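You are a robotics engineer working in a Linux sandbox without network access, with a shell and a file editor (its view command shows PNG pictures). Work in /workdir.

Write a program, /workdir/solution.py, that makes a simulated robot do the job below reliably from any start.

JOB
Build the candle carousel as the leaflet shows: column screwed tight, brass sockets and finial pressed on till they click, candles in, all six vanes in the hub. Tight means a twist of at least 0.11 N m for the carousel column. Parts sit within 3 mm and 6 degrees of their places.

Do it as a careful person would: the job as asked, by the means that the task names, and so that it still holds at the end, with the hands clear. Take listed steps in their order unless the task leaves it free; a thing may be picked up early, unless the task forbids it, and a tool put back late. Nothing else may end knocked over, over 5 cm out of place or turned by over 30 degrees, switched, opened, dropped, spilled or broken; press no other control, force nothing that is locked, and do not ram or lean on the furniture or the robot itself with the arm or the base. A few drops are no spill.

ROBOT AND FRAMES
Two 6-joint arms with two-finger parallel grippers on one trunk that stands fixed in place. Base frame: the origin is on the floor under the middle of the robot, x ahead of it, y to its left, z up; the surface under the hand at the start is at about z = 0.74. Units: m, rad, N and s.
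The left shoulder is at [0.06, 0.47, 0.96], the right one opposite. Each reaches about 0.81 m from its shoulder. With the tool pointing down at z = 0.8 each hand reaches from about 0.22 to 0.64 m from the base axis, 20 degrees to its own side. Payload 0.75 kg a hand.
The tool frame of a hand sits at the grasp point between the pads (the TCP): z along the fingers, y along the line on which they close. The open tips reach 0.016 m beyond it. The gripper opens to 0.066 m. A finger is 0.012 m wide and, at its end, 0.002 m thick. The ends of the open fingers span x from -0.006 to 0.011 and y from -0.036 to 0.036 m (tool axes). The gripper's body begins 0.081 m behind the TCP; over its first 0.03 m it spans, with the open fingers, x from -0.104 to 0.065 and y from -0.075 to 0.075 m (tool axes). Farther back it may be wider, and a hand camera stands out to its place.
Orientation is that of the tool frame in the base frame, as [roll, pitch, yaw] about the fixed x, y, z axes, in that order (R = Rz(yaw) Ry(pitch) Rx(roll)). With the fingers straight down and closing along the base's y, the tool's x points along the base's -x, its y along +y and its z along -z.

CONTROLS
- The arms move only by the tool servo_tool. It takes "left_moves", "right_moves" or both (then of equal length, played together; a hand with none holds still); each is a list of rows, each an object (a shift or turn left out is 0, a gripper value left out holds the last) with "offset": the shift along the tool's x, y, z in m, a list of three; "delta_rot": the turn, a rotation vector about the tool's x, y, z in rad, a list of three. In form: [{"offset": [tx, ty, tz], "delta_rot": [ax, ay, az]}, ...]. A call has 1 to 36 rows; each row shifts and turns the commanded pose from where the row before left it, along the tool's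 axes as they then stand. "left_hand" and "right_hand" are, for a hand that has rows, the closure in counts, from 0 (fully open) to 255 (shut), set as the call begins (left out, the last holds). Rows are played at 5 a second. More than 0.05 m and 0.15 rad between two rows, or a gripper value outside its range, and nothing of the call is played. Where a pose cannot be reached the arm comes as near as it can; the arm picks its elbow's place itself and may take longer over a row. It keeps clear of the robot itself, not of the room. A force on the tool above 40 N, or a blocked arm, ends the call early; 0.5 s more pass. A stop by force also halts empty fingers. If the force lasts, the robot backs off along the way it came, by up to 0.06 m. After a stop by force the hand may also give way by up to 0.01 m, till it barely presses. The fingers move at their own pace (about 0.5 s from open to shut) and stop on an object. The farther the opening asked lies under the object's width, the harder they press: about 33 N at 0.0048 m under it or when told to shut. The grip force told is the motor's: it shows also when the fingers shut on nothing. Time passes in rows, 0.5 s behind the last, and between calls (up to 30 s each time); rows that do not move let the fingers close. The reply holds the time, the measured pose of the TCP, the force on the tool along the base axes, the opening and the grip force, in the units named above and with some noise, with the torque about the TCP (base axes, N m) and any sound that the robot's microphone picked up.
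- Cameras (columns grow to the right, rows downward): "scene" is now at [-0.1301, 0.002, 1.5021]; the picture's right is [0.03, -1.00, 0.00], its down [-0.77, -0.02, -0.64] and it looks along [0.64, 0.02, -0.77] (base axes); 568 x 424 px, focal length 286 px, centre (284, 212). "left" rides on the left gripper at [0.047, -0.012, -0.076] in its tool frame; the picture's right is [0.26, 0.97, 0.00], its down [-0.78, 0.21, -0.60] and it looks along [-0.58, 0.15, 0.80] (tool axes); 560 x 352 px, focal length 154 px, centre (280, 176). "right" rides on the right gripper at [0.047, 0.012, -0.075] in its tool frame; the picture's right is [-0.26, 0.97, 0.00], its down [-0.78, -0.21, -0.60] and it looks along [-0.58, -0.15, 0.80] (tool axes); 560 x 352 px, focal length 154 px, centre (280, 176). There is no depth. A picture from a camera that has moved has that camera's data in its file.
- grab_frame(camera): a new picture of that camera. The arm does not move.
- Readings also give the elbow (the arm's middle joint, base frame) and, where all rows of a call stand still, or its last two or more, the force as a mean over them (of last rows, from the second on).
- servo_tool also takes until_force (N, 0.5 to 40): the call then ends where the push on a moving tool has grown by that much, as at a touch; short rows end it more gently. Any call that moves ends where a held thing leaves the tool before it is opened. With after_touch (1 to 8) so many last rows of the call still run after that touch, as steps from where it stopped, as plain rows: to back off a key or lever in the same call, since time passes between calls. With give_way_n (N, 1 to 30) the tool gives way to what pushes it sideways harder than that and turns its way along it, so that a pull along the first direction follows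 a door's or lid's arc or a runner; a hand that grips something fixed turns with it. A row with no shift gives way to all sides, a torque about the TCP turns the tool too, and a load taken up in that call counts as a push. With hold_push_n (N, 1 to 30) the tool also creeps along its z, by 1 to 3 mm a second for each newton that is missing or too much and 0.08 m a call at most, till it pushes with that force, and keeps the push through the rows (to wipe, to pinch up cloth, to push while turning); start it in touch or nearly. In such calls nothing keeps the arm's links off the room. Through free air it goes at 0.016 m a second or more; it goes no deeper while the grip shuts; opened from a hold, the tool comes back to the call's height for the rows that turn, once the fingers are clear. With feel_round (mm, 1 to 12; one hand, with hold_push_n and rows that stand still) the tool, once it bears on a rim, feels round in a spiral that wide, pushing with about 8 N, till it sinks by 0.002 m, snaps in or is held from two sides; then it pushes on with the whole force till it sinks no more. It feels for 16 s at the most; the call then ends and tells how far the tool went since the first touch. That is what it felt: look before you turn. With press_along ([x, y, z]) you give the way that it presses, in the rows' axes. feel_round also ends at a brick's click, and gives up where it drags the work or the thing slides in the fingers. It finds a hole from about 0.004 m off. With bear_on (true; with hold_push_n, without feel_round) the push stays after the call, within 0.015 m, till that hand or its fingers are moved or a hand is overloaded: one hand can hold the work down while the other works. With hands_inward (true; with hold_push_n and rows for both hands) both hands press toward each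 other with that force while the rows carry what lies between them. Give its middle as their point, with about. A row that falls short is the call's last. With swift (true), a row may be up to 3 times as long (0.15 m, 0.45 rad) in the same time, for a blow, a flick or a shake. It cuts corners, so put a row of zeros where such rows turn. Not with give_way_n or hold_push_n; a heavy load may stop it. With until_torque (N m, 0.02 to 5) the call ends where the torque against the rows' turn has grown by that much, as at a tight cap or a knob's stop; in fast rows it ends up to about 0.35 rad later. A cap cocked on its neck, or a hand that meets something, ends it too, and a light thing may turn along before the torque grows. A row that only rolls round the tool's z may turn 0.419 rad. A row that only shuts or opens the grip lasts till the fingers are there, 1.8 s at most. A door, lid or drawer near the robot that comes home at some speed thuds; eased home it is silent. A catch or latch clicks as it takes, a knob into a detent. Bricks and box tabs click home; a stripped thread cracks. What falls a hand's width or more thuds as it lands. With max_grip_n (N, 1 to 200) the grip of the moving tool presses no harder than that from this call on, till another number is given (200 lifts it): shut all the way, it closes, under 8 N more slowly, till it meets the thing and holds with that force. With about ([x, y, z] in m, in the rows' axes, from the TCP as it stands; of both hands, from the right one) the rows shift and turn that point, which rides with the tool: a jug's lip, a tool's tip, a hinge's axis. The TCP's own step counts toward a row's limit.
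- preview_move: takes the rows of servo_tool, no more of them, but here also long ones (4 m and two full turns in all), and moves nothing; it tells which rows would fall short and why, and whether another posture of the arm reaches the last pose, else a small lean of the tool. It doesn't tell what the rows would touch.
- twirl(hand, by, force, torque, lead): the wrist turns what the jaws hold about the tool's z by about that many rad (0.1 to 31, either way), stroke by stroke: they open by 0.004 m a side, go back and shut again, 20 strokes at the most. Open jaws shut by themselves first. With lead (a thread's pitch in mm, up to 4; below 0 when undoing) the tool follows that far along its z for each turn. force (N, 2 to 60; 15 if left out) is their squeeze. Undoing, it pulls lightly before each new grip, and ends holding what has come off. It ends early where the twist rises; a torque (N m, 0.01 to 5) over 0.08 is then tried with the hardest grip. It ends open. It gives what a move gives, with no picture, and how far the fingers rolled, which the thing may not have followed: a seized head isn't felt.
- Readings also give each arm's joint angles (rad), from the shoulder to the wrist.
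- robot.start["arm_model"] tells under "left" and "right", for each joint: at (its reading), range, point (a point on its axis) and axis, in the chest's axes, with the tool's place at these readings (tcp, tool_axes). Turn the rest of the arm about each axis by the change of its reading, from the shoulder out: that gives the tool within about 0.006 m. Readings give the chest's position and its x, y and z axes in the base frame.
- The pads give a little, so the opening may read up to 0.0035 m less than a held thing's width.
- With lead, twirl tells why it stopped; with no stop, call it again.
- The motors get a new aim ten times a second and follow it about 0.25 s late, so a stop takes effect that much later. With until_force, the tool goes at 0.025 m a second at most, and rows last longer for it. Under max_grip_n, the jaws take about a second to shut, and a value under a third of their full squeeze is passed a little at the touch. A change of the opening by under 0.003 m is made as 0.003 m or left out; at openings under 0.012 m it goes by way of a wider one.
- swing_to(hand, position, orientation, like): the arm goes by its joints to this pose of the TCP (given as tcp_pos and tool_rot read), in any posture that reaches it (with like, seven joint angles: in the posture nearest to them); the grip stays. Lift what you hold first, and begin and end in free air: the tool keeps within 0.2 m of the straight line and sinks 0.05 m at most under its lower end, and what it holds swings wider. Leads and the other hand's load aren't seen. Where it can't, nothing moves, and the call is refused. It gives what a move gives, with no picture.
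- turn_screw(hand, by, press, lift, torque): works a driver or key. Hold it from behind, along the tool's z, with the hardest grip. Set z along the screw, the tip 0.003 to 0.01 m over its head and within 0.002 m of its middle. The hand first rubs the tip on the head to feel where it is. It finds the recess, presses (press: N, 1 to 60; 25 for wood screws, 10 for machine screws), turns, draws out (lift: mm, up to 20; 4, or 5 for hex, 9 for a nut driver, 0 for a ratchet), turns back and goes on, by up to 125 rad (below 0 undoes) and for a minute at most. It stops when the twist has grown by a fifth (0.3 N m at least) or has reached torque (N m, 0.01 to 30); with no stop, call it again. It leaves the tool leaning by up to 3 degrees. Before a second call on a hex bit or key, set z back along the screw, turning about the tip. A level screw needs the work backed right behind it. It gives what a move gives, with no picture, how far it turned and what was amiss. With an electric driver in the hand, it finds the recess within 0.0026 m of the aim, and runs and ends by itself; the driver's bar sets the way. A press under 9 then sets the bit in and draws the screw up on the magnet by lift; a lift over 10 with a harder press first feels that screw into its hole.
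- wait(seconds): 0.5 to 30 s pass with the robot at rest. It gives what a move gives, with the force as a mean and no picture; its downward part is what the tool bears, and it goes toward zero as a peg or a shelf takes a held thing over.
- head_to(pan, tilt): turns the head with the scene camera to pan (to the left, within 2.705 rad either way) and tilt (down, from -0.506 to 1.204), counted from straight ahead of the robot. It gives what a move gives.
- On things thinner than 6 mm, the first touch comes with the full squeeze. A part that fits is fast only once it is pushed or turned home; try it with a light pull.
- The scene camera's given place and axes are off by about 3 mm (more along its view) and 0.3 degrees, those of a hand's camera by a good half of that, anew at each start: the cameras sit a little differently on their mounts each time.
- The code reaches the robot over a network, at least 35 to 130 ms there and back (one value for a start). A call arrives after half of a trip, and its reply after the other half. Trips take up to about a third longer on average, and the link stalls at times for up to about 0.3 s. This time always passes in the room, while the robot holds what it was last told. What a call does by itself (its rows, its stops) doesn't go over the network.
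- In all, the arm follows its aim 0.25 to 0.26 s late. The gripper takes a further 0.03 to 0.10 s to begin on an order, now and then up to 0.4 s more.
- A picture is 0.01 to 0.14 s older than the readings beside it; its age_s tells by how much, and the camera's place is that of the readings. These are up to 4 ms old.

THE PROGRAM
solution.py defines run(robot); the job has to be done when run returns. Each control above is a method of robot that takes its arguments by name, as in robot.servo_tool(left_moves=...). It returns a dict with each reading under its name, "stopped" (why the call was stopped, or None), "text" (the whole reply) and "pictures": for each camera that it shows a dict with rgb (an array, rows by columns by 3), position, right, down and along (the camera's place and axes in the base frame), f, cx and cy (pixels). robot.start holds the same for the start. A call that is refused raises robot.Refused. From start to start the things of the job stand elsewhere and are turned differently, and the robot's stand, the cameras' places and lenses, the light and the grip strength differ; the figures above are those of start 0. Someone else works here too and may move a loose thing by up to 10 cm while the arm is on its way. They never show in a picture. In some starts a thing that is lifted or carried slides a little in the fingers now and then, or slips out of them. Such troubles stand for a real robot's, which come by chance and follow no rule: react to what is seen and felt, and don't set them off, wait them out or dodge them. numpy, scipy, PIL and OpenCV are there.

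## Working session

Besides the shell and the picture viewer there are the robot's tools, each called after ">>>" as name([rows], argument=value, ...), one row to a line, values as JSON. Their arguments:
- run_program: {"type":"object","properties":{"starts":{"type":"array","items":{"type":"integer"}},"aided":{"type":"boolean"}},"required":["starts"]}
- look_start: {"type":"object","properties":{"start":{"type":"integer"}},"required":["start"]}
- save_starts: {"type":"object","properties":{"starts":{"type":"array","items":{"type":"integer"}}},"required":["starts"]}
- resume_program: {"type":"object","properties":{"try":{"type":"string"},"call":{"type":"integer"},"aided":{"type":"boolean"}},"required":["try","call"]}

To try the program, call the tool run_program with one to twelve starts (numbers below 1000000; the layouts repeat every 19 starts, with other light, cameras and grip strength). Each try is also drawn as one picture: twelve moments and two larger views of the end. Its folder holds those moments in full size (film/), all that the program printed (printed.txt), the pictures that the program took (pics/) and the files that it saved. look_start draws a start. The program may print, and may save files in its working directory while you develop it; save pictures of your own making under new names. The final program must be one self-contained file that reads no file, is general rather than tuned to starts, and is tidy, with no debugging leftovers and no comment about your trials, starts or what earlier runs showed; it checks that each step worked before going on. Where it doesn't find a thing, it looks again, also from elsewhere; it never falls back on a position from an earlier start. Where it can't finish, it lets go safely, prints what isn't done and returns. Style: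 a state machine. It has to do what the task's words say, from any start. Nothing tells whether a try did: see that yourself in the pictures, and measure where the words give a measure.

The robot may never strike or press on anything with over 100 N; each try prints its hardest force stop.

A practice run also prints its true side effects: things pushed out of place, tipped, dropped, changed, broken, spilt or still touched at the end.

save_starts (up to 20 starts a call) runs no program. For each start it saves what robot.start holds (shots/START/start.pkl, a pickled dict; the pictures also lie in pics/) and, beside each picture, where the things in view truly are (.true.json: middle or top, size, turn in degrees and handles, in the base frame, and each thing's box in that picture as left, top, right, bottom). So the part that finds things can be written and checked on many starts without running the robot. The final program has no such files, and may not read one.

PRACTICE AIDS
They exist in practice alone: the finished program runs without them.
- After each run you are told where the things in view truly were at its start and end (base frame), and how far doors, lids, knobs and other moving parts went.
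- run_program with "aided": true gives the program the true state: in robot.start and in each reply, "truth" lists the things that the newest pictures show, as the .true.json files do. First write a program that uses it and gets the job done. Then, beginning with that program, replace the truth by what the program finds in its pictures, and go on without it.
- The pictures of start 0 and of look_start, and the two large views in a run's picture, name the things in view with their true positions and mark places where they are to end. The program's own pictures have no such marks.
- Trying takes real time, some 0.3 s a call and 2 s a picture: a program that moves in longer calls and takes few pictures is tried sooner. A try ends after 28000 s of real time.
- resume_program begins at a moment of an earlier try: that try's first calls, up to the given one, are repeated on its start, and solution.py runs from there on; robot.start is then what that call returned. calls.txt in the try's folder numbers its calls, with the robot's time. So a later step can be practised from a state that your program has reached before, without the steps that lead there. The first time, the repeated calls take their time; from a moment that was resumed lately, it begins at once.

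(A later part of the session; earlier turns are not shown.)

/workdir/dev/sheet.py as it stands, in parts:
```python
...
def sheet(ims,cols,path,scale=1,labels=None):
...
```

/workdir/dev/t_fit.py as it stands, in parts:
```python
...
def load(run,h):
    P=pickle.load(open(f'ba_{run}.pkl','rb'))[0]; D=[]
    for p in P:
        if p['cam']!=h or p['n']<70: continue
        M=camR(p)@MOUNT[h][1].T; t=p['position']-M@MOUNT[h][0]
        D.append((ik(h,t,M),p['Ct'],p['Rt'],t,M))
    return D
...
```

```bash
cd /workdir/dev; cat m1_kin.py m2_cal.py
```

```text
"""Builds the candle carousel: column, sockets, candles, hub, vanes, finial."""
import itertools

import cv2
import numpy as np
from scipy import ndimage
from scipy.spatial import ConvexHull
from scipy.spatial.transform import Rotation

# ---------------------------------------------------------------- geometry

EX, EY, EZ = np.eye(3)
HANDS = ('left', 'right')


def unit(v):
    v = np.asarray(v, float)
    return v / np.maximum(np.linalg.norm(v, axis=-1, keepdims=True), 1e-12)


def norm(v):
    return np.linalg.norm(v, axis=-1)


def wrap(angle, period=2 * np.pi):
    return (angle + period / 2) % period - period / 2


def turn(axis, angle):
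    """Homogeneous turn about coordinate axis 0, 1 or 2; the angle may be an array."""
    angle = np.asarray(angle, float)
    T = np.zeros(angle.shape + (4, 4))
    i, j = (axis + 1) % 3, (axis + 2) % 3
    T[..., axis, axis] = T[..., 3, 3] = 1
    T[..., i, i] = T[..., j, j] = np.cos(angle)
    T[..., j, i] = np.sin(angle)
    T[..., i, j] = -np.sin(angle)
    return T


def shift(x, y=None, z=None):
    p = np.asarray(x, float) if y is None else np.stack(np.broadcast_arrays(x, y, z), -1)
    T = np.zeros(p.shape[:-1] + (4, 4)) + np.eye(4)
    T[..., :3, 3] = p
    return T


def pose(position, rotvec=(0, 0, 0)):
    T = shift(position)
    T[..., :3, :3] = Rotation.from_rotvec(rotvec).as_matrix()
    return T


def rotvec(T):
    return Rotation.from_matrix(T[..., :3, :3]).as_rotvec()


def inv(T):
    out = np.zeros_like(T)
    out[..., :3, :3] = np.swapaxes(T[..., :3, :3], -1, -2)
    out[..., :3, 3] = -np.einsum('...ij,...j->...i', out[..., :3, :3], T[..., :3, 3])
    out[..., 3, 3] = 1
    return out


def apply(T, points):
    """Points (n, 3) or one point under one pose or a stack of poses."""
    points = np.asarray(points, float)
    if points.ndim == 1:
        return T[..., :3, :3] @ points + T[..., :3, 3]
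    return points @ np.swapaxes(T[..., :3, :3], -1, -2) + T[..., None, :3, 3]


def turned(T, vector, centre=None):
    """T turned by a base-frame rotation vector about a point (its own origin by default)."""
    centre = T[:3, 3] if centre is None else np.asarray(centre)
    return pose(centre, vector) @ shift(-centre) @ T


def arc(a, b):
    """The least rotation vector that takes direction a to direction b."""
    axis = np.cross(a, b)
    if norm(axis) < 1e-9 and np.dot(a, b) < 0:
        axis = np.cross(a, EX if abs(a[0]) < 0.9 else EY) * 1e-9
    return unit(axis) * np.arctan2(norm(axis), np.dot(a, b))


def angle_between(a, b):
    return np.arccos(np.clip(np.sum(unit(a) * unit(b), -1), -1, 1))


def blend(A, B, s):
    return pose(A[:3, 3] + s * (B[:3, 3] - A[:3, 3]), s * rotvec(B @ inv(A))) @ shift(-A[:3, 3]) @ A


def hand_pose(position, azimuth=0.0, lean=0.0, roll=0.0):
    """Fingers down, leaning to point toward the azimuth, the camera trailing when roll is 0."""
    return shift(position) @ turn(2, azimuth) @ turn(1, np.pi - np.asarray(lean)) @ turn(2, roll)


# -------------------------------------------------------------- kinematics

class Chain:
    """One arm's links, with the errors of its readings (joint zeros, sag, camera seat)."""

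    UPPER = np.array([0.05955, 0.0, 0.3])
    FORE, HAND = 0.3, 0.2
    LOW = np.array([-3.0, -1.75, 0.30, -2.98, -1.78, -2.98])
    HIGH = np.array([3.0, 1.20, 2.95, 2.98, 2.14, 2.98])
    SPREAD = np.array([.03, .03, .03, .08, .05, .05] + [.002] * 3 + [.004] * 3 + [.008] * 3)

    def __init__(self, hand, start):
        self.side = 1 if hand == 'right' else -1
        self.shoulder = np.array(start['chest position']) + start['arm_model'][hand]['point'][1]
        self.seat = inv(read_pose(start, hand)) @ camera_pose(start['pictures'][hand])
        self.error = np.zeros(len(self.SPREAD))

    def frames(self, q):
        """Elbow, wrist and tool frames for joint angles (..., 6)."""
        q = np.moveaxis(np.asarray(q, float), -1, 0)
        s = self.side
        elbow = shift(self.shoulder) @ turn(2, s * q[0]) @ turn(1, q[1]) @ shift(self.UPPER)
        wrist = elbow @ turn(1, q[2] - np.pi / 2) @ shift(self.FORE, 0, 0) @ turn(0, s * q[3])
        tool = wrist @ turn(1, q[4]) @ turn(0, s * q[5]) @ turn(1, np.pi / 2) @ shift(0, 0, self.HAND)
        return elbow, wrist, tool

    def forward(self, q):
        return self.frames(q)[2]

    def inverse(self, T, flip=1):
        """Joint angles with the wrist bent the way that flip says; NaN out of reach."""
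        d = T[..., :3, 3] - self.HAND * T[..., :3, 2] - self.shoulder
        azimuth, upper = np.arctan2(d[..., 1], d[..., 0]), norm(self.UPPER)
        crank = np.arctan2(self.UPPER[0], self.UPPER[2])
        c = (norm(d) ** 2 - upper ** 2 - self.FORE ** 2) / (2 * upper * self.FORE)
        bend = np.arccos(np.where(abs(c) <= 1, c, np.nan))
        lift = np.arctan2(norm(d[..., :2]), d[..., 2]) \
            - np.arctan2(self.FORE * np.sin(bend), upper + self.FORE * np.cos(bend))
        M = inv(turn(2, azimuth) @ turn(1, lift + bend - np.pi / 2)) @ T @ turn(1, -np.pi / 2)
        pitch = flip * np.arccos(np.clip(M[..., 0, 0], -1, 1))
        twist = np.arctan2(flip * M[..., 1, 0], -flip * M[..., 2, 0])
        N = inv(turn(0, twist) @ turn(1, pitch)) @ M
        roll = np.arctan2(N[..., 2, 1], N[..., 1, 1])
        s = self.side
        return np.stack([s * azimuth, lift - crank, bend + crank, s * twist, pitch, s * roll], -1)

    def inverse_near(self, T, q):
        options = np.stack([self.inverse(T, 1), self.inverse(T, -1)])
        options[..., [3, 5]] = q[[3, 5]] + wrap(options[..., [3, 5]] - q[[3, 5]])
        return options[int(abs(options[1, 3] - q[3]) < abs(options[0, 3] - q[3]))]

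    def offsets(self, q, error=None):
        """True joint angles less their readings."""
        e = self.error if error is None else error
        q = np.asarray(q, float)
        fore = np.sin(q[..., 1] + q[..., 2])
        hand = np.sin(q[..., 1] + q[..., 2]) * np.cos(q[..., 4]) \
            + np.cos(q[..., 1] + q[..., 2]) * np.sin(q[..., 4]) * np.cos(q[..., 3])
        out = np.zeros(q.shape) + e[:6]
        out[..., 1] += e[12] * (np.sin(q[..., 1] + 0.2) + fore - 1.5)
        out[..., 2] += e[13] * (fore + 0.4 * hand - 1.1)
        out[..., 4] += e[14] * hand
        return out

    def correction(self, q, error=None):
        """Takes a pose as it is read at joint readings q to the true one."""
        return self.forward(q + self.offsets(q, error)) @ inv(self.forward(q))

    def true_camera(self, T, q, error=None):
        e = self.error if error is None else error
        return self.correction(q, e) @ T @ pose(e[6:9], e[9:12])

    def allowed(self, q_true, margin=0.0):
        q = q_true - self.offsets(np.nan_to_num(q_true))
        return np.all((q >= self.LOW + margin) & (q <= self.HIGH - margin), -1)


def read_pose(reply, hand):
    return pose(reply[hand + '_tcp_pos'], Rotation.from_euler('xyz', reply[hand + '_tool_rot']).as_rotvec())


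def read_joints(reply, hand):
    return np.array(reply[hand + '_joint angles'])[[0, 1, 3, 4, 5, 6]]


def camera_pose(picture):
    axes = np.array([picture['right'], picture['down'], picture['along']]).T
    return pose(picture['position'], Rotation.from_matrix(axes).as_rotvec())


# ------------------------------------------------------------------- views

class View:
    """A picture with its camera's read pose, and the true pose once that is known."""

    def __init__(self, camera, picture, joints=None, opening=0.0):
        self.camera, self.joints, self.opening = camera, joints, opening
        self.rgb = np.ascontiguousarray(picture['rgb'])
        self.f, self.centre = picture['f'], np.array([picture['cx'], picture['cy']]) - 0.5
        self.read = camera_pose(picture)
        self.T = self.read
        self.near = np.full(self.rgb.shape[:2], np.inf, np.float32)
        self.cache = {}

    @property
    def eye(self):
        return self.T[:3, 3]

    def project(self, points):
        """Pixels and depths of base-frame points (..., 3)."""
        p = (np.asarray(points) - self.eye) @ self.T[:3, :3]
        return p[..., :2] / np.maximum(p[..., 2:], 1e-3) * self.f + self.centre, p[..., 2]

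    def rays(self, pixels):
        p = (np.asarray(pixels, float) - self.centre) / self.f
        return np.concatenate([p, np.ones(p.shape[:-1] + (1,))], -1) @ self.T[:3, :3].T

    def on_level(self, pixels, z):
        d = self.rays(pixels)
        return self.eye + d * ((z - self.eye[2]) / np.minimum(d[..., 2], -1e-6))[..., None]

    def sees(self, pixels, depth):
        h, w = self.near.shape
        u, v = np.rint(np.moveaxis(np.clip(pixels, -9, 9999), -1, 0)).astype(int)
        inside = (depth > 0.015) & (u >= 2) & (u < w - 2) & (v >= 2) & (v < h - 2)
        return inside & (depth < self.near[np.clip(v, 0, h - 1), np.clip(u, 0, w - 1)])


def sample(image, pixels):
    """Bilinear values of a float32 image at pixels (..., 2)."""
    flat = np.clip(pixels, -9, 9999).reshape(-1, 2).astype(np.float32)
    count = len(flat)
    if not count:
        return np.zeros(pixels.shape[:-1] + image.shape[2:], np.float32)
    grid = np.pad(flat, ((0, -count % 256), (0, 0))).reshape(-1, 256, 2)
    out = cv2.remap(image, grid, None, cv2.INTER_LINEAR, borderMode=cv2.BORDER_REPLICATE)
    return out.reshape((-1,) + image.shape[2:])[:count].reshape(pixels.shape[:-1] + image.shape[2:])


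# ------------------------------------------------------------- calibration

def features(view):
    grey = cv2.cvtColor(view.rgb, cv2.COLOR_RGB2GRAY)
    grey = cv2.resize(grey, None, fx=1.5, fy=1.5, interpolation=cv2.INTER_CUBIC)
    mask = cv2.erode(np.isinf(view.near).astype(np.uint8), np.ones((9, 9), np.uint8))
    mask = cv2.resize(mask, grey.shape[::-1], interpolation=cv2.INTER_NEAREST)
    keys, marks = cv2.SIFT_create(1200, contrastThreshold=0.012).detectAndCompute(grey, mask)
    if marks is None:
        return np.zeros((0, 2)), np.zeros((0, 128), np.float32)
    pixels = (np.array([k.pt for k in keys]) + 0.25) / 1.5 - 0.5
    return pixels, np.sqrt(marks / marks.sum(1, keepdims=True))


def feature_tracks(views):
    """Spots seen in several views, as rows of (view, track, u, v)."""
    found = [features(v) for v in views]
    first = np.cumsum([0] + [len(f[0]) for f in found])
    root = np.arange(first[-1])

    def find(k):
        while root[k] != k:
            root[k] = k = root[root[k]]
        return k

    for i, j in itertools.combinations(range(len(views)), 2):
        (pi, mi), (pj, mj) = found[i], found[j]
        if min(len(pi), len(pj)) < 20 or views[i].T[:3, 2] @ views[j].T[:3, 2] < 0.5:
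            continue
        score = mi @ mj.T
        best, two = score.argmax(1), np.partition(score, -2, axis=1)[:, -2:]
        a = np.flatnonzero((1 - two[:, 1] < 0.6 * (1 - two[:, 0])) & (score.argmax(0)[best] == np.arange(len(best))))
        b = best[a]
        if len(a) < 12:
            continue
        xi, xj = (pi[a] - views[i].centre) / views[i].f, (pj[b] - views[j].centre) / views[j].f
        _, good = cv2.findEssentialMat(xi, xj, np.eye(3), cv2.RANSAC, 0.999, 0.006)
        if good is not None and good.sum() >= 10:
            for k in np.flatnonzero(good):
                root[find(first[i] + a[k])] = find(first[j] + b[k])
    groups = {}
    for i, (pixels, _) in enumerate(found):
        for k, pixel in enumerate(pixels):
            groups.setdefault(find(first[i] + k), []).append((i, *pixel))
    tracks = [g for g in groups.values() if len({row[0] for row in g}) >= max(3, 0.9 * len(g))]
    return np.array([(i, n, u, v) for n, g in enumerate(tracks) for i, u, v in g]).reshape(-1, 4)


class Rig:
    """Both arms and the head camera, calibrated against each other on what they see."""

    HEAD_SPREAD = np.array([.003, .003, .005, .005, .005, .005])

    def __init__(self, start):
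        self.chain = {hand: Chain(hand, start) for hand in HANDS}
        self.head_error = np.zeros(6)

    def true_camera(self, view, errors=None):
        errors = self.errors() if errors is None else errors
        n = len(Chain.SPREAD)
        if view.camera == 'scene':
            return view.read @ pose(errors[-6:-3], errors[-3:])
        k = HANDS.index(view.camera)
        return self.chain[view.camera].true_camera(view.read, view.joints, errors[k * n:k * n + n])

    def errors(self):
        return np.concatenate([self.chain[hand].error for hand in HANDS] + [self.head_error])

    def calibrate(self, views):
        """Bundle adjustment of the reading errors. Returns the spots and how many fit per camera."""
        rows = feature_tracks(views)
        cam, spot, pixel = rows[:, 0].astype(int), rows[:, 1].astype(int), rows[:, 2:]
        f = np.array([v.f for v in views])[cam, None]
        slope = (pixel - np.array([v.centre for v in views])[cam]) / f
        spread = np.concatenate([Chain.SPREAD, Chain.SPREAD, self.HEAD_SPREAD])
        errors, count = self.errors(), spot.max() + 1
        weight = np.ones(len(cam))

        def per_spot(values):
            out = np.zeros((count,) + values.shape[1:])
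            np.add.at(out, spot, values)
            return out

        for step in range(24):
            T = np.array([self.true_camera(v, errors) for v in views])
            if step % 4 == 0:
                moved = np.array([[self.true_camera(v, errors + 1e-5 * e) for e in np.eye(len(errors))] for v in views])
                d_eye = (moved[..., :3, 3] - T[:, None, :3, 3]) / 1e-5
                d_turn = rotvec((moved @ inv(T)[:, None]).reshape(-1, 4, 4)).reshape(d_eye.shape) / 1e-5
            R, eye = T[cam, :3, :3], T[cam, :3, 3]
            if step < 12:
                ray = unit(np.einsum('nij,nj->ni', R, np.c_[slope, np.ones(len(cam))]))
                across = (np.eye(3) - ray[:, :, None] * ray[:, None, :]) * weight[:, None, None]
                normal = per_spot(across) + 1e-9 * np.eye(3)
                X = np.linalg.solve(normal, per_spot(across @ eye[..., None]))[..., 0]
                wide = np.linalg.eigvalsh(normal)[:, 0] > 0.004 * per_spot(weight)
            arm = X[spot] - eye
            local = np.einsum('nji,nj->ni', R, arm)
            depth = np.maximum(local[:, 2:], 0.02)
            miss = (local[:, :2] / depth - slope) * f
            scale = max(0.45, 12 * 0.75 ** step)
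            weight = (wide[spot] & (local[:, 2] > 0.05)) / (1 + (norm(miss) / scale) ** 2) ** (1 if step < 14 else 1.5) + 1e-9
            J = np.concatenate([np.eye(2) + np.zeros((len(cam), 1, 1)), -(local[:, :2] / depth)[..., None]], 2)
            JX = (J * (f / depth)[..., None]) @ np.swapaxes(R, 1, 2)
            JE = np.cross(JX, arm[:, None]) @ np.swapaxes(d_turn[cam], 1, 2) - JX @ np.swapaxes(d_eye[cam], 1, 2)
            w = (weight / (2 * scale) ** 2)[:, None, None]
            XT = np.swapaxes(JX, 1, 2) * w
            V = np.linalg.inv(per_spot(XT @ JX) + 10 * np.eye(3))
            W, g = per_spot(XT @ JE), per_spot(XT @ miss[..., None])
            flat, flat_w = JE.reshape(-1, len(errors)), (JE * w).reshape(-1, len(errors))
            H = flat_w.T @ flat - W.reshape(-1, len(errors)).T @ (V @ W).reshape(-1, len(errors)) + np.diag(spread ** -2)
            b = flat_w.T @ miss.ravel() - W.reshape(-1, len(errors)).T @ (V @ g).ravel() + errors / spread ** 2
            change = -np.linalg.solve(H, b)
            errors = errors + change
            X = X - (V @ (g + W @ change[:, None]))[..., 0]
        n = len(Chain.SPREAD)
        self.chain['left'].error, self.chain['right'].error, self.head_error = errors[:n], errors[n:2 * n], errors[2 * n:]
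        for view in views:
            view.T = self.true_camera(view)
        fits = (norm(miss) < 0.8) & (weight > 1e-6)
        names = np.array([v.camera for v in views])[cam]
        self.residual = np.median(norm(miss)[weight > 1e-6])
        return X[per_spot(fits * 1.0) >= 3], {c: int(fits[names == c].sum()) for c in HANDS + ('scene',)}
```

```bash
cd /workdir/dev; cat m3_shape.py m4_world.py m5_parts.py
```

```text
# ------------------------------------------------------------------ shapes

def ring(radius, z, count=32, centre=(0.0, 0.0), phase=0.0):
    a = phase + 2 * np.pi * np.arange(count) / count
    return np.c_[centre[0] + radius * np.cos(a), centre[1] + radius * np.sin(a), np.full(count, float(z))]


def lathe(*profile, **options):
    """Corners of a convex turned piece, from (radius, z) pairs."""
    return np.vstack([ring(r, z, **options) for r, z in profile])


def box(xs, ys, zs):
    return np.array(list(itertools.product(xs, ys, zs)), float)


def planes_of(corners):
    equations = ConvexHull(corners).equations
    return equations[np.unique(equations.round(5) + 0.0, axis=0, return_index=True)[1]]


def ray_spans(planes, eye, rays):
    """Where the rays eye + t * ray enter and leave a convex piece."""
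    room = -(planes[:, :3] @ eye + planes[:, 3])
    rate = rays @ planes[:, :3].T
    t = room / np.where(abs(rate) < 1e-12, 1e-12, rate)
    return np.where(rate < -1e-12, t, -np.inf).max(-1), np.where(rate >= -1e-12, t, np.inf).min(-1)


class Shape:
    """Convex pieces (in mm) and the rims of holes in their faces, sampled along their edges."""

    def __init__(self, pieces, rims=(), spacing=1.5):
        self.pieces = [np.asarray(p) / 1000 for p in pieces]
        self.planes = [planes_of(p) for p in self.pieces]
        self.corners = np.vstack(self.pieces)
        self.middle = (self.corners.min(0) + self.corners.max(0)) / 2
        self.radius = norm(self.corners - self.middle).max()
        edges = []
        for k, piece in enumerate(self.pieces):
            hull = ConvexHull(piece)
            for i, j in zip(*np.nonzero(hull.neighbors > np.arange(len(hull.neighbors))[:, None])):
                n1, n2 = hull.equations[i, :3], hull.equations[hull.neighbors[i, j], :3]
                if n1 @ n2 < 0.99995:
                    edges.append((*piece[np.delete(hull.simplices[i], j)], n1, n2, k))
        for loop, normal in rims:
            loop = np.asarray(loop) / 1000
            edges += [(a, b, normal, normal, -1) for a, b in zip(loop, np.roll(loop, -1, 0))]
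        rows, due = [], 0.5
        for a, b, n1, n2, k in edges:
            due += norm(b - a) * 1000 / spacing
            count, due = int(due), due % 1
            rows += [(*(a + (b - a) * (i + 0.5) / count), *unit(b - a), *n1, *n2, k) for i in range(count)]
        rows = np.array(rows)
        self.points, self.tangents, self.n1, self.n2 = np.split(rows[:, :12], 4, axis=1)
        self.owner = rows[:, 12].astype(int)
        self.crease = (np.sum(self.n1 * self.n2, 1) < 0.8) | (self.owner < 0)

    def outline(self, eye):
        """Edge samples seen from the eye (shape's frame): indices, outward ways, outer or not."""
        sight = eye - self.points
        front1, front2 = np.sum(self.n1 * sight, 1) > 0, np.sum(self.n2 * sight, 1) > 0
        index = np.flatnonzero((front1 != front2) | (self.crease & front1))
        outer = (front1 != front2)[index]
        out = unit(np.cross(self.tangents[index], sight[index]))
        out *= np.where(np.sum(out * (self.n1 + self.n2)[index], 1) < 0, -1, 1)[:, None]
        rays = self.points[index] + 1e-4 * out - eye
        slack = 4e-4 / norm(rays)
        seen = np.ones(len(index), bool)
        for k, planes in enumerate(self.planes):
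            enter, leave = ray_spans(planes, eye, rays)
            hit = (enter < leave) & (leave > 0) & (self.owner[index] != k)
            seen &= ~(hit & (enter < 1 - slack))
            outer &= ~hit
        return index[seen], out[seen], outer[seen]

    def hides(self, T, eye, points):
        """Which base-frame points this shape at T hides from the eye."""
        back = inv(T)
        eye = apply(back, eye)
        rays = apply(back, points) - eye
        along = np.clip((rays @ (self.middle - eye)) / np.sum(rays * rays, -1), 0, 1)
        near = np.flatnonzero(norm(eye + rays * along[:, None] - self.middle) < self.radius)
        hidden = np.zeros(len(rays), bool)
        for planes in self.planes if len(near) else ():
            enter, leave = ray_spans(planes, eye, rays[near])
            hidden[near] |= (enter < leave) & (leave > 0) & (enter < 1 - 6e-4 / norm(rays[near]))
        return hidden

    def depth_outside(self, points):
        """About how far points (shape's frame) lie outside it; below zero inside."""
        return np.min([(points @ p[:, :3].T + p[:, 3]).max(-1) for p in self.planes], 0)


# ------------------------------------------------------------ edge fitting

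COLOUR_AXES = np.array([[0.3, 0.4, 0.3], [1.3, -1.3, 0.0], [0.6, 0.6, -1.2]], np.float32)


def smoothed(view, blur):
    if blur not in view.cache:
        view.cache[blur] = cv2.GaussianBlur(view.rgb.astype(np.float32) @ COLOUR_AXES.T, (0, 0), blur)
    return view.cache[blur]


def seen_edges(shape, T, view, others=(), most=160):
    """The shape's visible edge samples: places, pixels, pixel normals, weights and outer flags."""
    index, out, outer = shape.outline(apply(inv(T), view.eye))
    keep = np.unique(np.linspace(0, len(index) - 1, min(most, len(index))).astype(int))
    index, out, outer = index[keep], out[keep], outer[keep]
    X = apply(T, shape.points[index])
    pixel, depth = view.project(X)
    along = view.project(X + 1e-4 * shape.tangents[index] @ T[:3, :3].T)[0] - pixel
    normal = unit(along[:, ::-1] * [1, -1])
    outward = view.project(X + 1e-4 * out @ T[:3, :3].T)[0] - pixel
    normal *= np.where(np.sum(normal * outward, 1) < 0, -1, 1)[:, None]
    good = view.sees(pixel, depth)
    for other, where in others:
        good &= ~other.hides(where, view.eye, X)
    weight = np.minimum(1, norm(along) * depth / (1e-4 * view.f)) * np.where(outer | (shape.owner[index] < 0), 1, 0.4)
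    return X[good], pixel[good], normal[good], weight[good], outer[good]


def edge_strength(before, after):
    """Colour step between two samples, for the brightness there."""
    return norm(after - before) / (25 + 0.25 * (before[..., 0] + after[..., 0]))


def nearest_edges(view, pixel, normal, reach):
    """For each sample, the offset along its normal to the likeliest edge, and that edge's worth."""
    steps = np.arange(-np.ceil(2 * reach) - 3, np.ceil(2 * reach) + 3.5) / 2
    side = normal[:, None, ::-1] * [0.7, -0.7]
    line = pixel[:, None] + steps[:, None] * normal[:, None]
    image = smoothed(view, 0.6)
    profile = (sample(image, line + side) + sample(image, line - side)) / 2
    slope = norm(profile[:, 3:] - profile[:, :-3])
    strength = edge_strength(profile[:, :-3], profile[:, 3:])[:, 1:-1]
    left, middle, right = slope[:, :-2], slope[:, 1:-1], slope[:, 2:]
    offset = steps[2:-3] + 0.25 + 0.25 * (left - right) / np.minimum(left - 2 * middle + right, -1e-6)
    worth = np.where((middle >= left) & (middle > right), strength ** 2 / (strength ** 2 + 0.22 ** 2), 0)
    best = np.arange(len(pixel)), (worth * np.exp(-(offset / reach) ** 2)).argmax(1)
    return np.clip(offset[best], -reach, reach), worth[best]


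class Fit:
    """A pose with how well the pictures bear it out (0 to 1) and how much of it was seen."""

    def __init__(self, T, score, seen, information):
        self.T, self.score, self.seen, self.information = T, score, seen, information


def refine(shape, T, views, others=(), reach=(4, 3, 2, 1.5, 1.2), spread=(0.01, 0.2), stiffness=None):
    """Pull the shape's edges onto the pictures' edges. Poses move about the shape's middle;
    `stiffness` (6 x 6, base frame) or `spread` (m, rad) holds them to the first guess."""
    first = T
    if stiffness is None:
        stiffness = np.diag(np.repeat(spread, 3) ** -2.0)
    for step, width in enumerate(tuple(reach) + (reach[-1],)):
        centre = apply(T, shape.middle)
        H, b, hit, total = np.zeros((6, 6)), np.zeros(6), 0.0, 1e-6
        for view in views:
            X, pixel, normal, weight, _ = seen_edges(shape, T, view, others)
            if len(X) < 4:
                continue
            offset, worth = nearest_edges(view, pixel, normal, width)
            depth = (X - view.eye) @ view.T[:3, 2]
            slope = (pixel - view.centre) / view.f
            push = (np.c_[normal, -np.sum(normal * slope, 1)] * (view.f / depth)[:, None]) @ view.T[:3, :3].T
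            J = np.c_[push, np.cross(X - centre, push)]
            dense = min(1.0, np.ptp(pixel, axis=0).sum() * 2.0 / len(X))
            w = dense * weight * worth / (1 + (offset / (0.45 * width)) ** 2) / (0.8 * width) ** 2
            H += (J.T * w) @ J
            b += J.T @ (w * offset)
            hit += dense * np.sum(weight * worth * np.exp(-(offset / 0.9) ** 2))
            total += dense * weight.sum()
        if step == len(reach):
            return Fit(T, hit / total, total, H)
        away = np.r_[centre - apply(first, shape.middle), rotvec(T @ inv(first))]
        move = np.linalg.solve(H + stiffness, b - stiffness @ away)
        T = shift(move[:3]) @ turned(T, move[3:], centre)


# --------------------------------------------------------------- clearance

class Field:
    """Signed distance to a set of convex pieces (m), tabulated out to a reach."""

    def __init__(self, pieces, step, reach):
        corners = np.vstack(pieces)
        self.low, self.step = corners.min(0) - reach, step
        solid = np.zeros(np.ceil((np.ptp(corners, axis=0) + 2 * reach) / step).astype(int) + 1, bool)
        for piece in pieces:
            block = tuple(slice(int(a), int(b) + 2) for a, b in zip(*(np.array([piece.min(0), piece.max(0)]) - self.low) / step))
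            cells = np.moveaxis(np.mgrid[block], 0, -1) * step + self.low
            inside = np.ones(cells.shape[:-1], bool)
            for plane in planes_of(piece):
                inside &= cells @ plane[:3] + plane[3] < 0.45 * step
            solid[block] |= inside
        table = ndimage.distance_transform_edt(~solid) - np.maximum(ndimage.distance_transform_edt(solid) - 1, 0)
        self.table = np.minimum(table * step, reach).astype(np.float32)

    def __call__(self, points):
        index = [np.clip(((points[..., k] - self.low[k]) / self.step + 0.5).astype(np.int32), 0, n - 1)
                 for k, n in enumerate(self.table.shape)]
        return self.table[tuple(index)]


def skin(pieces, spacing):
    """Points spread over the surfaces of convex pieces."""
    points = []
    for piece in pieces:
        for a, b, c in piece[ConvexHull(piece).simplices]:
            n = int(max(norm(b - a), norm(c - a), norm(c - b)) / spacing * 1.5) + 1
            i, j = np.nonzero(np.add.outer(np.arange(n + 1), np.arange(n + 1)) <= n)
            points.append(a + np.outer(i / n, b - a) + np.outer(j / n, c - a))
    points = np.vstack(list(pieces) + points)
    return points[np.unique(np.rint(points / spacing), axis=0, return_index=True)[1]]


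def slabs(*layers):
    return np.vstack([box(xs, ys, (z,)) for z, xs, ys in layers])


class Gripper:
    """The hand's bulk in its tool frame; a finger is given from its tip's inner face outward."""

    TIP = np.array([0.003, 0.0, 0.016])
    WIDEST = 0.066
    FINGER = slabs((16, (-1.2, 7.2), (0, 1.8)), (-50, (-21, 27), (7, 10)), (-33, (-14, 17), (28,)),
                   (-44, (-14, 17), (35,)), (-78, (-16, 20), (9, 30))) / 1000
    BODY = [p / 1000 for p in (
        box((-20, 32), (-77, 77), (-102, -77)),
        slabs((-72, (46, 58), (-24, 24)), (-82, (30, 66), (-24, 24)), (-94, (30, 58), (-24, 24))),
        slabs((-94, (-102, -92), (-25, 25)), (-120, (-113, -40), (-25, 25)), (-140, (-80, -40), (-25, 25))),
        box((-42, 20), (-27, 27), (-135, -86)), lathe((43, -135), (43, -225), count=12))]
    FOREARM = 0.04

    def __init__(self):
        self.finger, self.body = Field([self.FINGER], 0.001, 0.03), Field(self.BODY, 0.003, 0.04)
        self.finger_planes = planes_of(self.FINGER)
        self.bulk = np.vstack(self.BODY)

    def fingers(self, opening):
        return [(self.FINGER + [0, opening / 2, 0]) * [1, side, 1] for side in (-1, 1)]

    def finger_gap(self, local, opening):
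        return self.finger(np.stack([local[..., 0], abs(local[..., 1]) - opening / 2, local[..., 2]], -1))

    def finger_depths(self, view, seat):
        """For each pixel of a hand camera, the depth at which a finger hides what lies beyond."""
        height, width = view.rgb.shape[:2]
        pixels = np.stack(np.meshgrid(np.arange(0.5, width, 2), np.arange(0.5, height, 2)), -1)
        rays = np.dstack([(pixels - view.centre) / view.f, np.ones(pixels.shape[:2])]) @ seat[:3, :3].T
        depth = np.full(pixels.shape[:2], np.inf, np.float32)
        for side in (-1, 1):
            mirror = np.array([1, side, 1])
            enter, leave = ray_spans(self.finger_planes, seat[:3, 3] * mirror - [0, view.opening / 2, 0], rays * mirror)
            depth = np.where((enter < leave) & (leave > 0), np.minimum(depth, enter), depth)
        depth[-12:] = 0
        return cv2.resize(ndimage.minimum_filter(depth, 3).astype(np.float32), (width, height), interpolation=cv2.INTER_NEAREST)

# ------------------------------------------------------------------- parts

def vane_blade():
    outline = [(36.3, 7.6), (92.5, 18.7), (99.3, 15.85), (103.7, 9.35)]
    flat = np.array([(x, side * y, z) for x, y in outline for side in (-1, 1) for z in (-1.45, 1.45)])
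    return apply(shift(0, 0, 5.9) @ turn(0, np.radians(28.5)), flat)


PIN_PLACES = [pose((0.062 * np.cos(a), 0.062 * np.sin(a), 0.018)) for a in np.pi / 4 + np.arange(4) * np.pi / 2]
VANE_PLACES = [turn(2, a) @ shift(0.01635, 0, 0.02) for a in np.arange(6) * np.pi / 3]
SQUARE = np.array([[1, 1, 0], [-1, 1, 0], [-1, -1, 0], [1, -1, 0]])

SHAPES = {
    'foot': Shape([lathe((85, 0), (85, 13.6), (80.8, 18), count=72), lathe((3.9, 18), (3.9, 28.5), (2.8, 29.7), count=12)]
                  + [lathe((2.8, 18), (3.0, 23), (2.0, 24.2), count=12, centre=1000 * T[:2, 3]) for T in PIN_PLACES]),
    'column': Shape([lathe((15, 0), (15, 14), (11, 20)), lathe((11, 20), (11, 95)), lathe((11, 95), (13.7, 102), (9, 110)),
                     lathe((9, 110), (9, 138)), lathe((8, 138), (8, 140)), lathe((2.25, 140), (2.25, 180.3), count=12)],
                    [(ring(4, 0, 16), -EZ)], 2.0),
    'socket': Shape([lathe((9, 0), (9, 8)), lathe((9, 7), (15, 9.3), (15, 10.3)), lathe((9.85, 10.3), (9.85, 24.9))],
                    [(ring(6.8, 24.9), EZ), (ring(3.1, 0, 16), -EZ)], 1.0),
    'candle': Shape([lathe((6.5, 0), (6.5, 61), (1.8, 71), count=24), lathe((0.9, 71), (0.9, 79), count=6)]),
    'hub': Shape([lathe((27.55, 0), (27.55, 20), count=6, phase=np.pi / 6)],
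                 [(apply(T, SQUARE * 0.0039) * 1000, EZ) for T in VANE_PLACES] + [(ring(2.2, 20, 16), EZ)], 1.2),
    'vane': Shape([box((-4.4, 39.7), (-4.9, 4.9), (0, 11.5)), box((-4, 4), (-4, 4), (-13, 0)), vane_blade()]),
    'finial': Shape([lathe((7.6, 0), (7.6, 15.3), (6.15, 19), (2.35, 24), (0.4, 26))], [(ring(3.2, 0, 16), -EZ)], 1.0),
}
```

```bash
cd /workdir/dev; cat m6_arm.py rec.py e7.py; cat sheet.py
```

```text
# -------------------------------------------------------------------- arms

class Arm:
    """Moves one arm in true joint angles, allowing for reading errors and the joints' play."""

    STIFFNESS = np.array([45.0, 265.0, 227.0, 30.0, 100.0, 10.0])

    def __init__(self, robot, hand, rig, gripper):
        self.robot, self.hand, self.rig, self.gripper = robot, hand, rig, gripper
        self.chain = rig.chain[hand]
        self.play = np.array([[-3, -32, -9, -7, -9, -7], [3, -4, 4, 7, 5, 7]]) / 1000
        self.heading, self.lag = np.zeros(6), np.zeros(6)
        self.depths = {}
        self.note(robot.start)
        self.aim, self.goal = read_pose(robot.start, hand), self.q

    def note(self, reply):
        self.reply = reply
        self.readings = read_joints(reply, self.hand)
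        self.opening = reply[self.hand + '_gripper_width']
        self.force = np.array(reply.get(self.hand + '_mean force', reply[self.hand + '_ft_force']))
        return reply

    @property
    def T(self):
        return self.chain.correction(self.readings) @ read_pose(self.reply, self.hand)

    @property
    def q(self):
        rough = self.readings + self.chain.offsets(self.readings)
        fine = self.chain.inverse_near(self.T, rough)
        return fine if np.all(abs(fine - rough) < 0.01) else rough

    @property
    def seat(self):
        return self.chain.seat @ pose(self.chain.error[6:9], self.chain.error[9:12])

    def look(self):
        picture = self.robot.grab_frame(camera=self.hand)['pictures'][self.hand]
        view = View(self.hand, picture, self.readings, round(self.opening / 5e-4) * 5e-4)
        view.T = self.rig.true_camera(view)
        if view.opening not in self.depths:
            self.depths[view.opening] = self.gripper.finger_depths(view, self.seat)
        view.near = self.depths[view.opening]
        return view

    def rows(self, aims):
        """Rows that take the commanded pose through these true joint angles."""
        rows = []
        for T in self.chain.forward(aims - self.chain.offsets(aims)):
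            start = self.aim
            count = int(max(norm(T[:3, 3] - start[:3, 3]) / 0.048, norm(rotvec(T @ inv(start))) / 0.147)) + 1
            for k in range(count):
                step, self.aim = inv(self.aim), blend(start, T, (k + 1) / count)
                step = step @ self.aim
                rows.append({'offset': step[:3, 3].tolist(), 'delta_rot': rotvec(step).tolist()})
        return rows

    def send(self, rows, opening=None, **options):
        if opening is not None:
            options[self.hand + '_hand'] = int(np.clip(np.interp(opening, [0, 0.0015, 0.066], [255, 252, 0]), 0, 255))
        for first in range(0, len(rows), 36):
            self.note(self.robot.servo_tool(**{self.hand + '_moves': rows[first:first + 36]}, **options))
            if self.reply['stopped']:
                self.aim, self.goal = read_pose(self.reply, self.hand), self.q
                break
        return self.reply

    def rest(self, count=1, **options):
        return self.send([{'offset': [0, 0, 0]}] * count, **options)

    def follow(self, path, trim=0.0, rest=0, **options):
        """Run along true joint angles through free air, leading each joint by its play."""
        aims, run = [], np.zeros(6)
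        for q in path:
            step = q - self.goal
            heading = np.where(abs(step) > 0.0015, np.sign(step), self.heading)
            run = np.where(heading == self.heading, run, 0) + abs(step)
            self.heading, self.goal = heading, q
            self.lag = self.play.mean(0) + 0.45 * heading * np.ptp(self.play, axis=0) + trim
            aims.append(q + self.lag)
        reply = self.send(self.rows(np.array(aims)) + [{'offset': [0, 0, 0]}] * rest, **options)
        lag = aims[-1] - self.q
        if not reply['stopped'] and np.all(abs(lag) < 0.08) and not np.any(trim):
            for j in np.flatnonzero(run > 0.06):
                edge = int(self.heading[j] > 0)
                self.play[edge, j] += 0.4 * (lag[j] - self.play[edge, j])
        return reply

    def line(self, A, B, step=0.02):
        """True joint angles along the straight way between two poses."""
        count = int(max(norm(B[:3, 3] - A[:3, 3]) / step, norm(rotvec(B @ inv(A))) / 0.12)) + 1
        return self.chain.inverse(np.array([blend(A, B, (k + 1) / count) for k in range(count)]))

    def sweep(self, a, b):
        """True joint angles along the straight way between two postures."""
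        fine = a + np.linspace(0, 1, 41)[:, None] * (b - a)
        T = self.chain.forward(fine)
        cost = np.maximum(norm(np.diff(T[:, :3, 3], axis=0)) / 0.04, norm(rotvec(T[1:] @ inv(T[:-1]))) / 0.135)
        cost = np.r_[0, np.cumsum(np.maximum(cost, abs(b - a).max() / 40 / 0.16) + 1e-9)]
        count = int(cost[-1]) + 1
        return a + np.interp(np.arange(1, count + 1) / count * cost[-1], cost, np.linspace(0, 1, 41))[:, None] * (b - a)

    def glide(self, T, step=0.02, **options):
        return self.follow(self.line(self.chain.forward(self.goal), T, step), **options)

    def arrive(self, start, T, within=0.0008, point=Gripper.TIP, tries=4):
        """Come from a start pose to T the same way each time, trimming the aim until a point
        of the tool frame stands on its mark. Returns by how much it misses."""
        first, last = self.chain.inverse(np.array([start, T]))
        lead_in = np.where(abs(last - first) < 0.01, last - np.where(last < first, -0.01, 0.01) - first, 0)
        path = np.vstack([first, self.line(start, T, 0.012)])
        path += np.outer(np.linspace(1, 0, len(path)) ** 0.5, lead_in)
        trim = np.full(6, 1e-9)
        for attempt in range(tries):
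            self.follow(np.vstack([self.line(self.chain.forward(self.goal), self.chain.forward(path[0])), path]), trim, 1)
            miss = apply(self.T, point) - apply(T, point)
            if self.reply['stopped'] or max(norm(miss[:2]), abs(miss[2]) / 2) < within:
                break
            trim = trim + (last - self.q) * (0.8 if attempt else 1)
        self.lag = self.lag + last - self.q
        return miss

    def bear(self, T, force=(0, 0, 0), point=Gripper.TIP, steps=2, rest=1, **options):
        """Go on to T with the lag that the joints now have, bearing on a point with a force."""
        q = self.chain.inverse(T)
        rates = (apply(self.chain.forward(q + 1e-5 * np.eye(6)), point) - apply(T, point)) / 1e-5
        before = self.chain.inverse_near(self.aim, self.readings)
        before = before + self.chain.offsets(before)
        aim = q + self.lag + rates @ np.asarray(force, float) / self.STIFFNESS
        self.goal = q
        aims = before + np.linspace(0, 1, steps + 1)[1:, None] * (aim - before)
        return self.send(self.rows(aims) + [{'offset': [0, 0, 0]}] * rest, **options)

    def resync(self):
        """Make the commanded pose known again, after calls that have shifted it by themselves."""
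        q = self.q + self.play.mean(0)
        q = q - self.chain.offsets(q)
        self.aim, self.goal = self.chain.forward(q), self.q
        self.note(self.robot.swing_to(hand=self.hand, position=self.aim[:3, 3].tolist(), like=np.insert(q, 2, 0).tolist(),
                                      orientation=Rotation.from_matrix(self.aim[:3, :3]).as_euler('xyz').tolist()))

import pickle, time, os, sys
np.set_printoptions(suppress=True, precision=4, linewidth=190)
class Recorder:
    """dev only: counts and logs calls"""
    def __init__(s, robot, n=0):
        s.robot, s.start, s.n, s.Refused = robot, robot.start, n, robot.Refused
        s.f = open('calls.pkl', 'ab'); s.last = robot.start
        if not n: pickle.dump(('start', {}, robot.start), s.f)
    def __getattr__(s, name):
        def call(**k):
            s.n += 1
            try: r = getattr(s.robot, name)(**k)
            except s.Refused as e:
                print('REFUSED', s.n, name, e); pickle.dump((name, k, e.args), s.f); raise
            light = dict(r); light['pictures'] = {c: {**p, 'rgb': cv2.imencode('.png', np.ascontiguousarray(p['rgb']), [cv2.IMWRITE_PNG_COMPRESSION, 1])[1]} for c, p in r.get('pictures', {}).items()}
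            pickle.dump((name, k, light), s.f); s.f.flush()
            if 'left_tcp_pos' in r:
                s.last = r
                extra = [l for l in r['text'].split('\n') if l and not l.startswith(('left', 'right', 'chest', 'head', 't:'))]
                if extra: print(f'   [{s.n} {name} t={r["t"]}]', ' | '.join(extra))
            return r
        return call
def mm(v): return np.round(np.asarray(v) * 1000, 1)
def deg(v): return np.round(np.degrees(v), 1)
def survey_poses(arm,rng):
    s=-arm.chain.side; out=[]
    for x,y,z,az,lean,roll in ((0.30,0.42,0.95,0.0,0.05,0),(0.42,0.42,0.93,0.2,0.1,-0.3),(0.50,0.36,0.94,0,0.25,0.1),(0.50,0.25,0.97,-0.9,0.35,-0.5),(0.44,0.14,0.92,-0.3,0.6,0.6),(0.45,0.06,0.99,-0.8,0.3,0.9),(0.40,0.02,0.91,-1.2,0.5,0.2),(0.36,0.1,0.95,-0.7,0.0,0.7),(0.27,0.08,0.94,-0.2,0.1,0.2),(0.33,0.2,0.90,-0.7,0.6,-0.8),(0.42,0.3,0.91,-1.2,0.5,-0.3),(0.36,0.33,1.0,0.1,0.45,-0.9)):
        q=arm.chain.inverse(hand_pose([x,s*y,z],s*az,lean,-s*roll))
        if arm.chain.allowed(q) and q[4]>0.2: out.append(q)
        else: print('skip',x,y,q)
    return out
def park(arm): arm.follow(arm.sweep(arm.goal,arm.chain.inverse(hand_pose([0.25,-arm.chain.side*0.66,1.05],-arm.chain.side*0.7,0.1))))
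def run(robot):
    robot=Recorder(robot); t0=time.time(); rig=Rig(robot.start); g=Gripper(); arms={h:Arm(robot,h,rig,g) for h in HANDS}; print('setup',time.time()-t0)
    for a in arms.values(): a.resync(); park(a)
    V=[View('scene',robot.grab_frame(camera='scene')['pictures']['scene'])]; V[0].near[285:]=0
    for a in arms.values():
        for q in survey_poses(a,None):
            a.follow(a.sweep(a.goal,q),rest=2); V.append(a.look()); print(a.hand,mm(a.T[:3,3]-a.chain.forward(q)[:3,3]),mm(a.play).ravel())
        park(a)
    t0=time.time(); X,n=rig.calibrate(V); print('cal',time.time()-t0,n,rig.residual,rig.errors())
    for a in arms.values(): a.robot=a.gripper=None; a.goal=a.q
    pickle.dump((rig,arms,V,X,robot.n),open('state.pkl','wb')); print('calls',robot.n)
import sys,pickle,cv2,numpy as np
def pics(run,tag=None):
    log=pickle.load(open(f'/workdir/runs/{run}/log.pkl','rb'))
    out=[]
    last=None
    for t,r,c in log:
        if 'left_tcp_pos' in r: last=r
        if t.startswith('pic') and (tag is None or t[4:]==tag):
            for k,p in r['pictures'].items():
                p=dict(p); p['r']={k:v for k,v in (last or {}).items() if k!='pictures'}; p['cmd']=c; p['cam']=k; p['tag']=t[4:]; out.append(p)
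    return out
def sheet(ims,cols,path,scale=1,labels=None):
    ims=[cv2.resize(np.ascontiguousarray(i),None,fx=scale,fy=scale,interpolation=cv2.INTER_CUBIC) for i in ims]
    H=max(i.shape[0] for i in ims);W=max(i.shape[1] for i in ims)
    rows=(len(ims)+cols-1)//cols; S=np.zeros((rows*H,cols*W,3),np.uint8)
    for k,i in enumerate(ims):
        y,x=k//cols*H,k%cols*W; S[y:y+i.shape[0],x:x+i.shape[1]]=i
        cv2.putText(S,str(k if labels is None else labels[k]),(x+3,y+16),0,0.55,(0,255,255),2)
    cv2.imwrite(path,S[...,::-1])
```

View /workdir/start0/pics/000_scene.png

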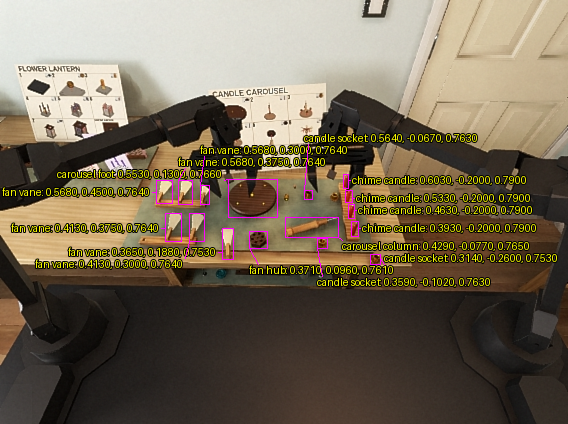

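```bash
cd /workdir; ls runs/010_start6 runs/010_start6/film runs/010_start6/pics | head -80; ls -t v | head -40; python3 - <<'E'
import json
for s in (6,):
    d=json.load(open(f'shots/{s}/pics/000_scene.true.json')) if __import__('os').path.exists(f'shots/{s}/pics/000_scene.true.json') else None
    print(__import__('os').listdir(f'shots/{s}'),__import__('os').listdir(f'shots/{s}/pics'))
    if d:
        for t in d['things']: print(t)
E
```

```text
runs/010_start6:
calls.pkl
calls.txt
film
film.png
pics
printed.txt
solution.py
state.pkl

runs/010_start6/film:
00_0s.png
01_6s.png
02_15s.png
03_23s.png
04_29s.png
05_37s.png
06_48s.png
07_56s.png
08_62s.png
09_68s.png
10_80s.png
11_83s.png

runs/010_start6/pics:
000_left.json
000_left.png
000_right.json
000_right.png
000_scene.json
000_scene.png
006_scene.json
006_scene.png
008_left.json
008_left.png
010_left.json
010_left.png
013_left.json
013_left.png
015_left.json
015_left.png
018_left.json
018_left.png
020_left.json
020_left.png
023_left.json
023_left.png
025_left.json
025_left.png
027_left.json
027_left.png
030_left.json
030_left.png
032_left.json
032_left.png
035_left.json
035_left.png
039_right.json
039_right.png
041_right.json
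041_right.png
043_right.json
043_right.png
046_right.json
046_right.png
048_right.json
048_right.png
051_right.json
051_right.png
053_right.json
053_right.png
056_right.json
056_right.png
058_right.json
058_right.png
061_right.json
061_right.png
063_right.json
063_right.png
066_right.json
a.png
b.png
m4.png
m3.png
m2.png
m1.png
m0.png
c.png
['start.pkl', 'pics'] ['000_scene.png', '000_left.json', '000_left.png', '000_scene.json', '000_scene.true.json', '000_right.true.json', '000_right.png', '000_left.true.json', '000_right.json']
{'name': 'carousel foot', 'centre': [0.503, -0.09, 0.766], 'size': [0.17, 0.17, 0.03], 'yaw': -90.0, 'tilt': 0, 'foot_top_z': [0.751, 0.781], 'box': [259, 142, 307, 181]}
{'name': 'chime candle', 'centre': [0.343, -0.42, 0.79], 'size': [0.013, 0.013, 0.079], 'yaw': -90.0, 'tilt': 0, 'foot_top_z': [0.751, 0.83], 'box': [388, 174, 397, 188]}
{'name': 'chime candle', 'centre': [0.413, -0.42, 0.79], 'size': [0.013, 0.013, 0.079], 'yaw': -90.0, 'tilt': 0, 'foot_top_z': [0.751, 0.83], 'box': [381, 158, 389, 171]}
{'name': 'chime candle', 'centre': [0.483, -0.42, 0.79], 'size': [0.013, 0.013, 0.079], 'yaw': -90.0, 'tilt': 0, 'foot_top_z': [0.751, 0.83], 'box': [375, 141, 383, 156]}
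{'name': 'chime candle', 'centre': [0.553, -0.42, 0.79], 'size': [0.013, 0.013, 0.079], 'yaw': -90.0, 'tilt': 0, 'foot_top_z': [0.751, 0.83], 'box': [369, 127, 376, 142]}
{'name': 'fan hub', 'centre': [0.587, -0.244, 0.761], 'size': [0.048, 0.055, 0.02], 'yaw': 42.0, 'tilt': 0, 'foot_top_z': [0.751, 0.771], 'box': [314, 132, 329, 146]}
{'name': 'fan vane', 'centre': [0.42, 0.387, 0.746], 'size': [0.108, 0.034, 0.03], 'yaw': 9.0, 'tilt': 31, 'foot_top_z': [0.716, 0.776], 'box': [135, 184, 146, 211]}
{'name': 'fan vane', 'centre': [0.363, 0.155, 0.764], 'size': [0.108, 0.034, 0.03], 'yaw': 0.0, 'tilt': 3, 'foot_top_z': [0.746, 0.782], 'box': [206, 186, 217, 215]}
{'name': 'fan vane', 'centre': [0.363, 0.08, 0.764], 'size': [0.108, 0.034, 0.03], 'yaw': 0.0, 'tilt': 3, 'foot_top_z': [0.746, 0.782], 'box': [229, 183, 240, 213]}
{'name': 'fan vane', 'centre': [0.518, 0.23, 0.764], 'size': [0.108, 0.034, 0.03], 'yaw': 0.0, 'tilt': 3, 'foot_top_z': [0.746, 0.782], 'box': [185, 152, 196, 178]}
{'name': 'fan vane', 'centre': [0.518, 0.155, 0.764], 'size': [0.108, 0.034, 0.03], 'yaw': 0.0, 'tilt': 3, 'foot_top_z': [0.746, 0.782], 'box': [207, 150, 217, 176]}
{'name': 'fan vane', 'centre': [0.518, 0.08, 0.764], 'size': [0.108, 0.034, 0.03], 'yaw': 0.0, 'tilt': 3, 'foot_top_z': [0.746, 0.782], 'box': [228, 148, 238, 173]}
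{'name': 'carousel column', 'centre': [0.346, -0.043, 0.764], 'size': [0.03, 0.03, 0.181], 'yaw': 117.0, 'tilt': 88, 'foot_top_z': [0.744, 0.784], 'box': [264, 177, 290, 225]}
{'name': 'candle socket', 'centre': [0.335, -0.241, 0.763], 'size': [0.03, 0.03, 0.025], 'yaw': -124.0, 'tilt': 0, 'foot_top_z': [0.751, 0.776], 'box': [332, 190, 341, 199]}
{'name': 'candle socket', 'centre': [0.444, -0.325, 0.763], 'size': [0.03, 0.03, 0.025], 'yaw': 83.0, 'tilt': 0, 'foot_top_z': [0.751, 0.776], 'box': [349, 162, 357, 171]}
{'name': 'candle socket', 'centre': [0.504, -0.213, 0.763], 'size': [0.03, 0.03, 0.025], 'yaw': -119.0, 'tilt': 0, 'foot_top_z': [0.751, 0.776], 'box': [313, 152, 322, 161]}
```

```bash
cd /workdir; cat > dev/rp.py <<'E'
"""dev: load recorded calls"""
import pickle, cv2, numpy as np
def calls(run):
    out=[]
    with open(f'/workdir/runs/{run}/calls.pkl','rb') as f:
        while True:
            try: n,k,r=pickle.load(f)
            except EOFError: break
            if isinstance(r,dict):
                for p in r.get('pictures',{}).values():
                    if p['rgb'].ndim<3: p['rgb']=cv2.imdecode(p['rgb'],cv2.IMREAD_COLOR)
            out.append((n,k,r))
    return out
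E
cd dev; python3 - <<'E'
from rp import *; from sheet import sheet
C=calls('010_start6')
ims=[p['rgb'] for n,k,r in C[1:] for p in r.get('pictures',{}).values()]
print(len(ims))
sheet([ims[i] for i in (0,1,3,5,7,9,13,15,17,19,21,23)],3,'/workdir/v/a.png')
E
```

```text
25
```

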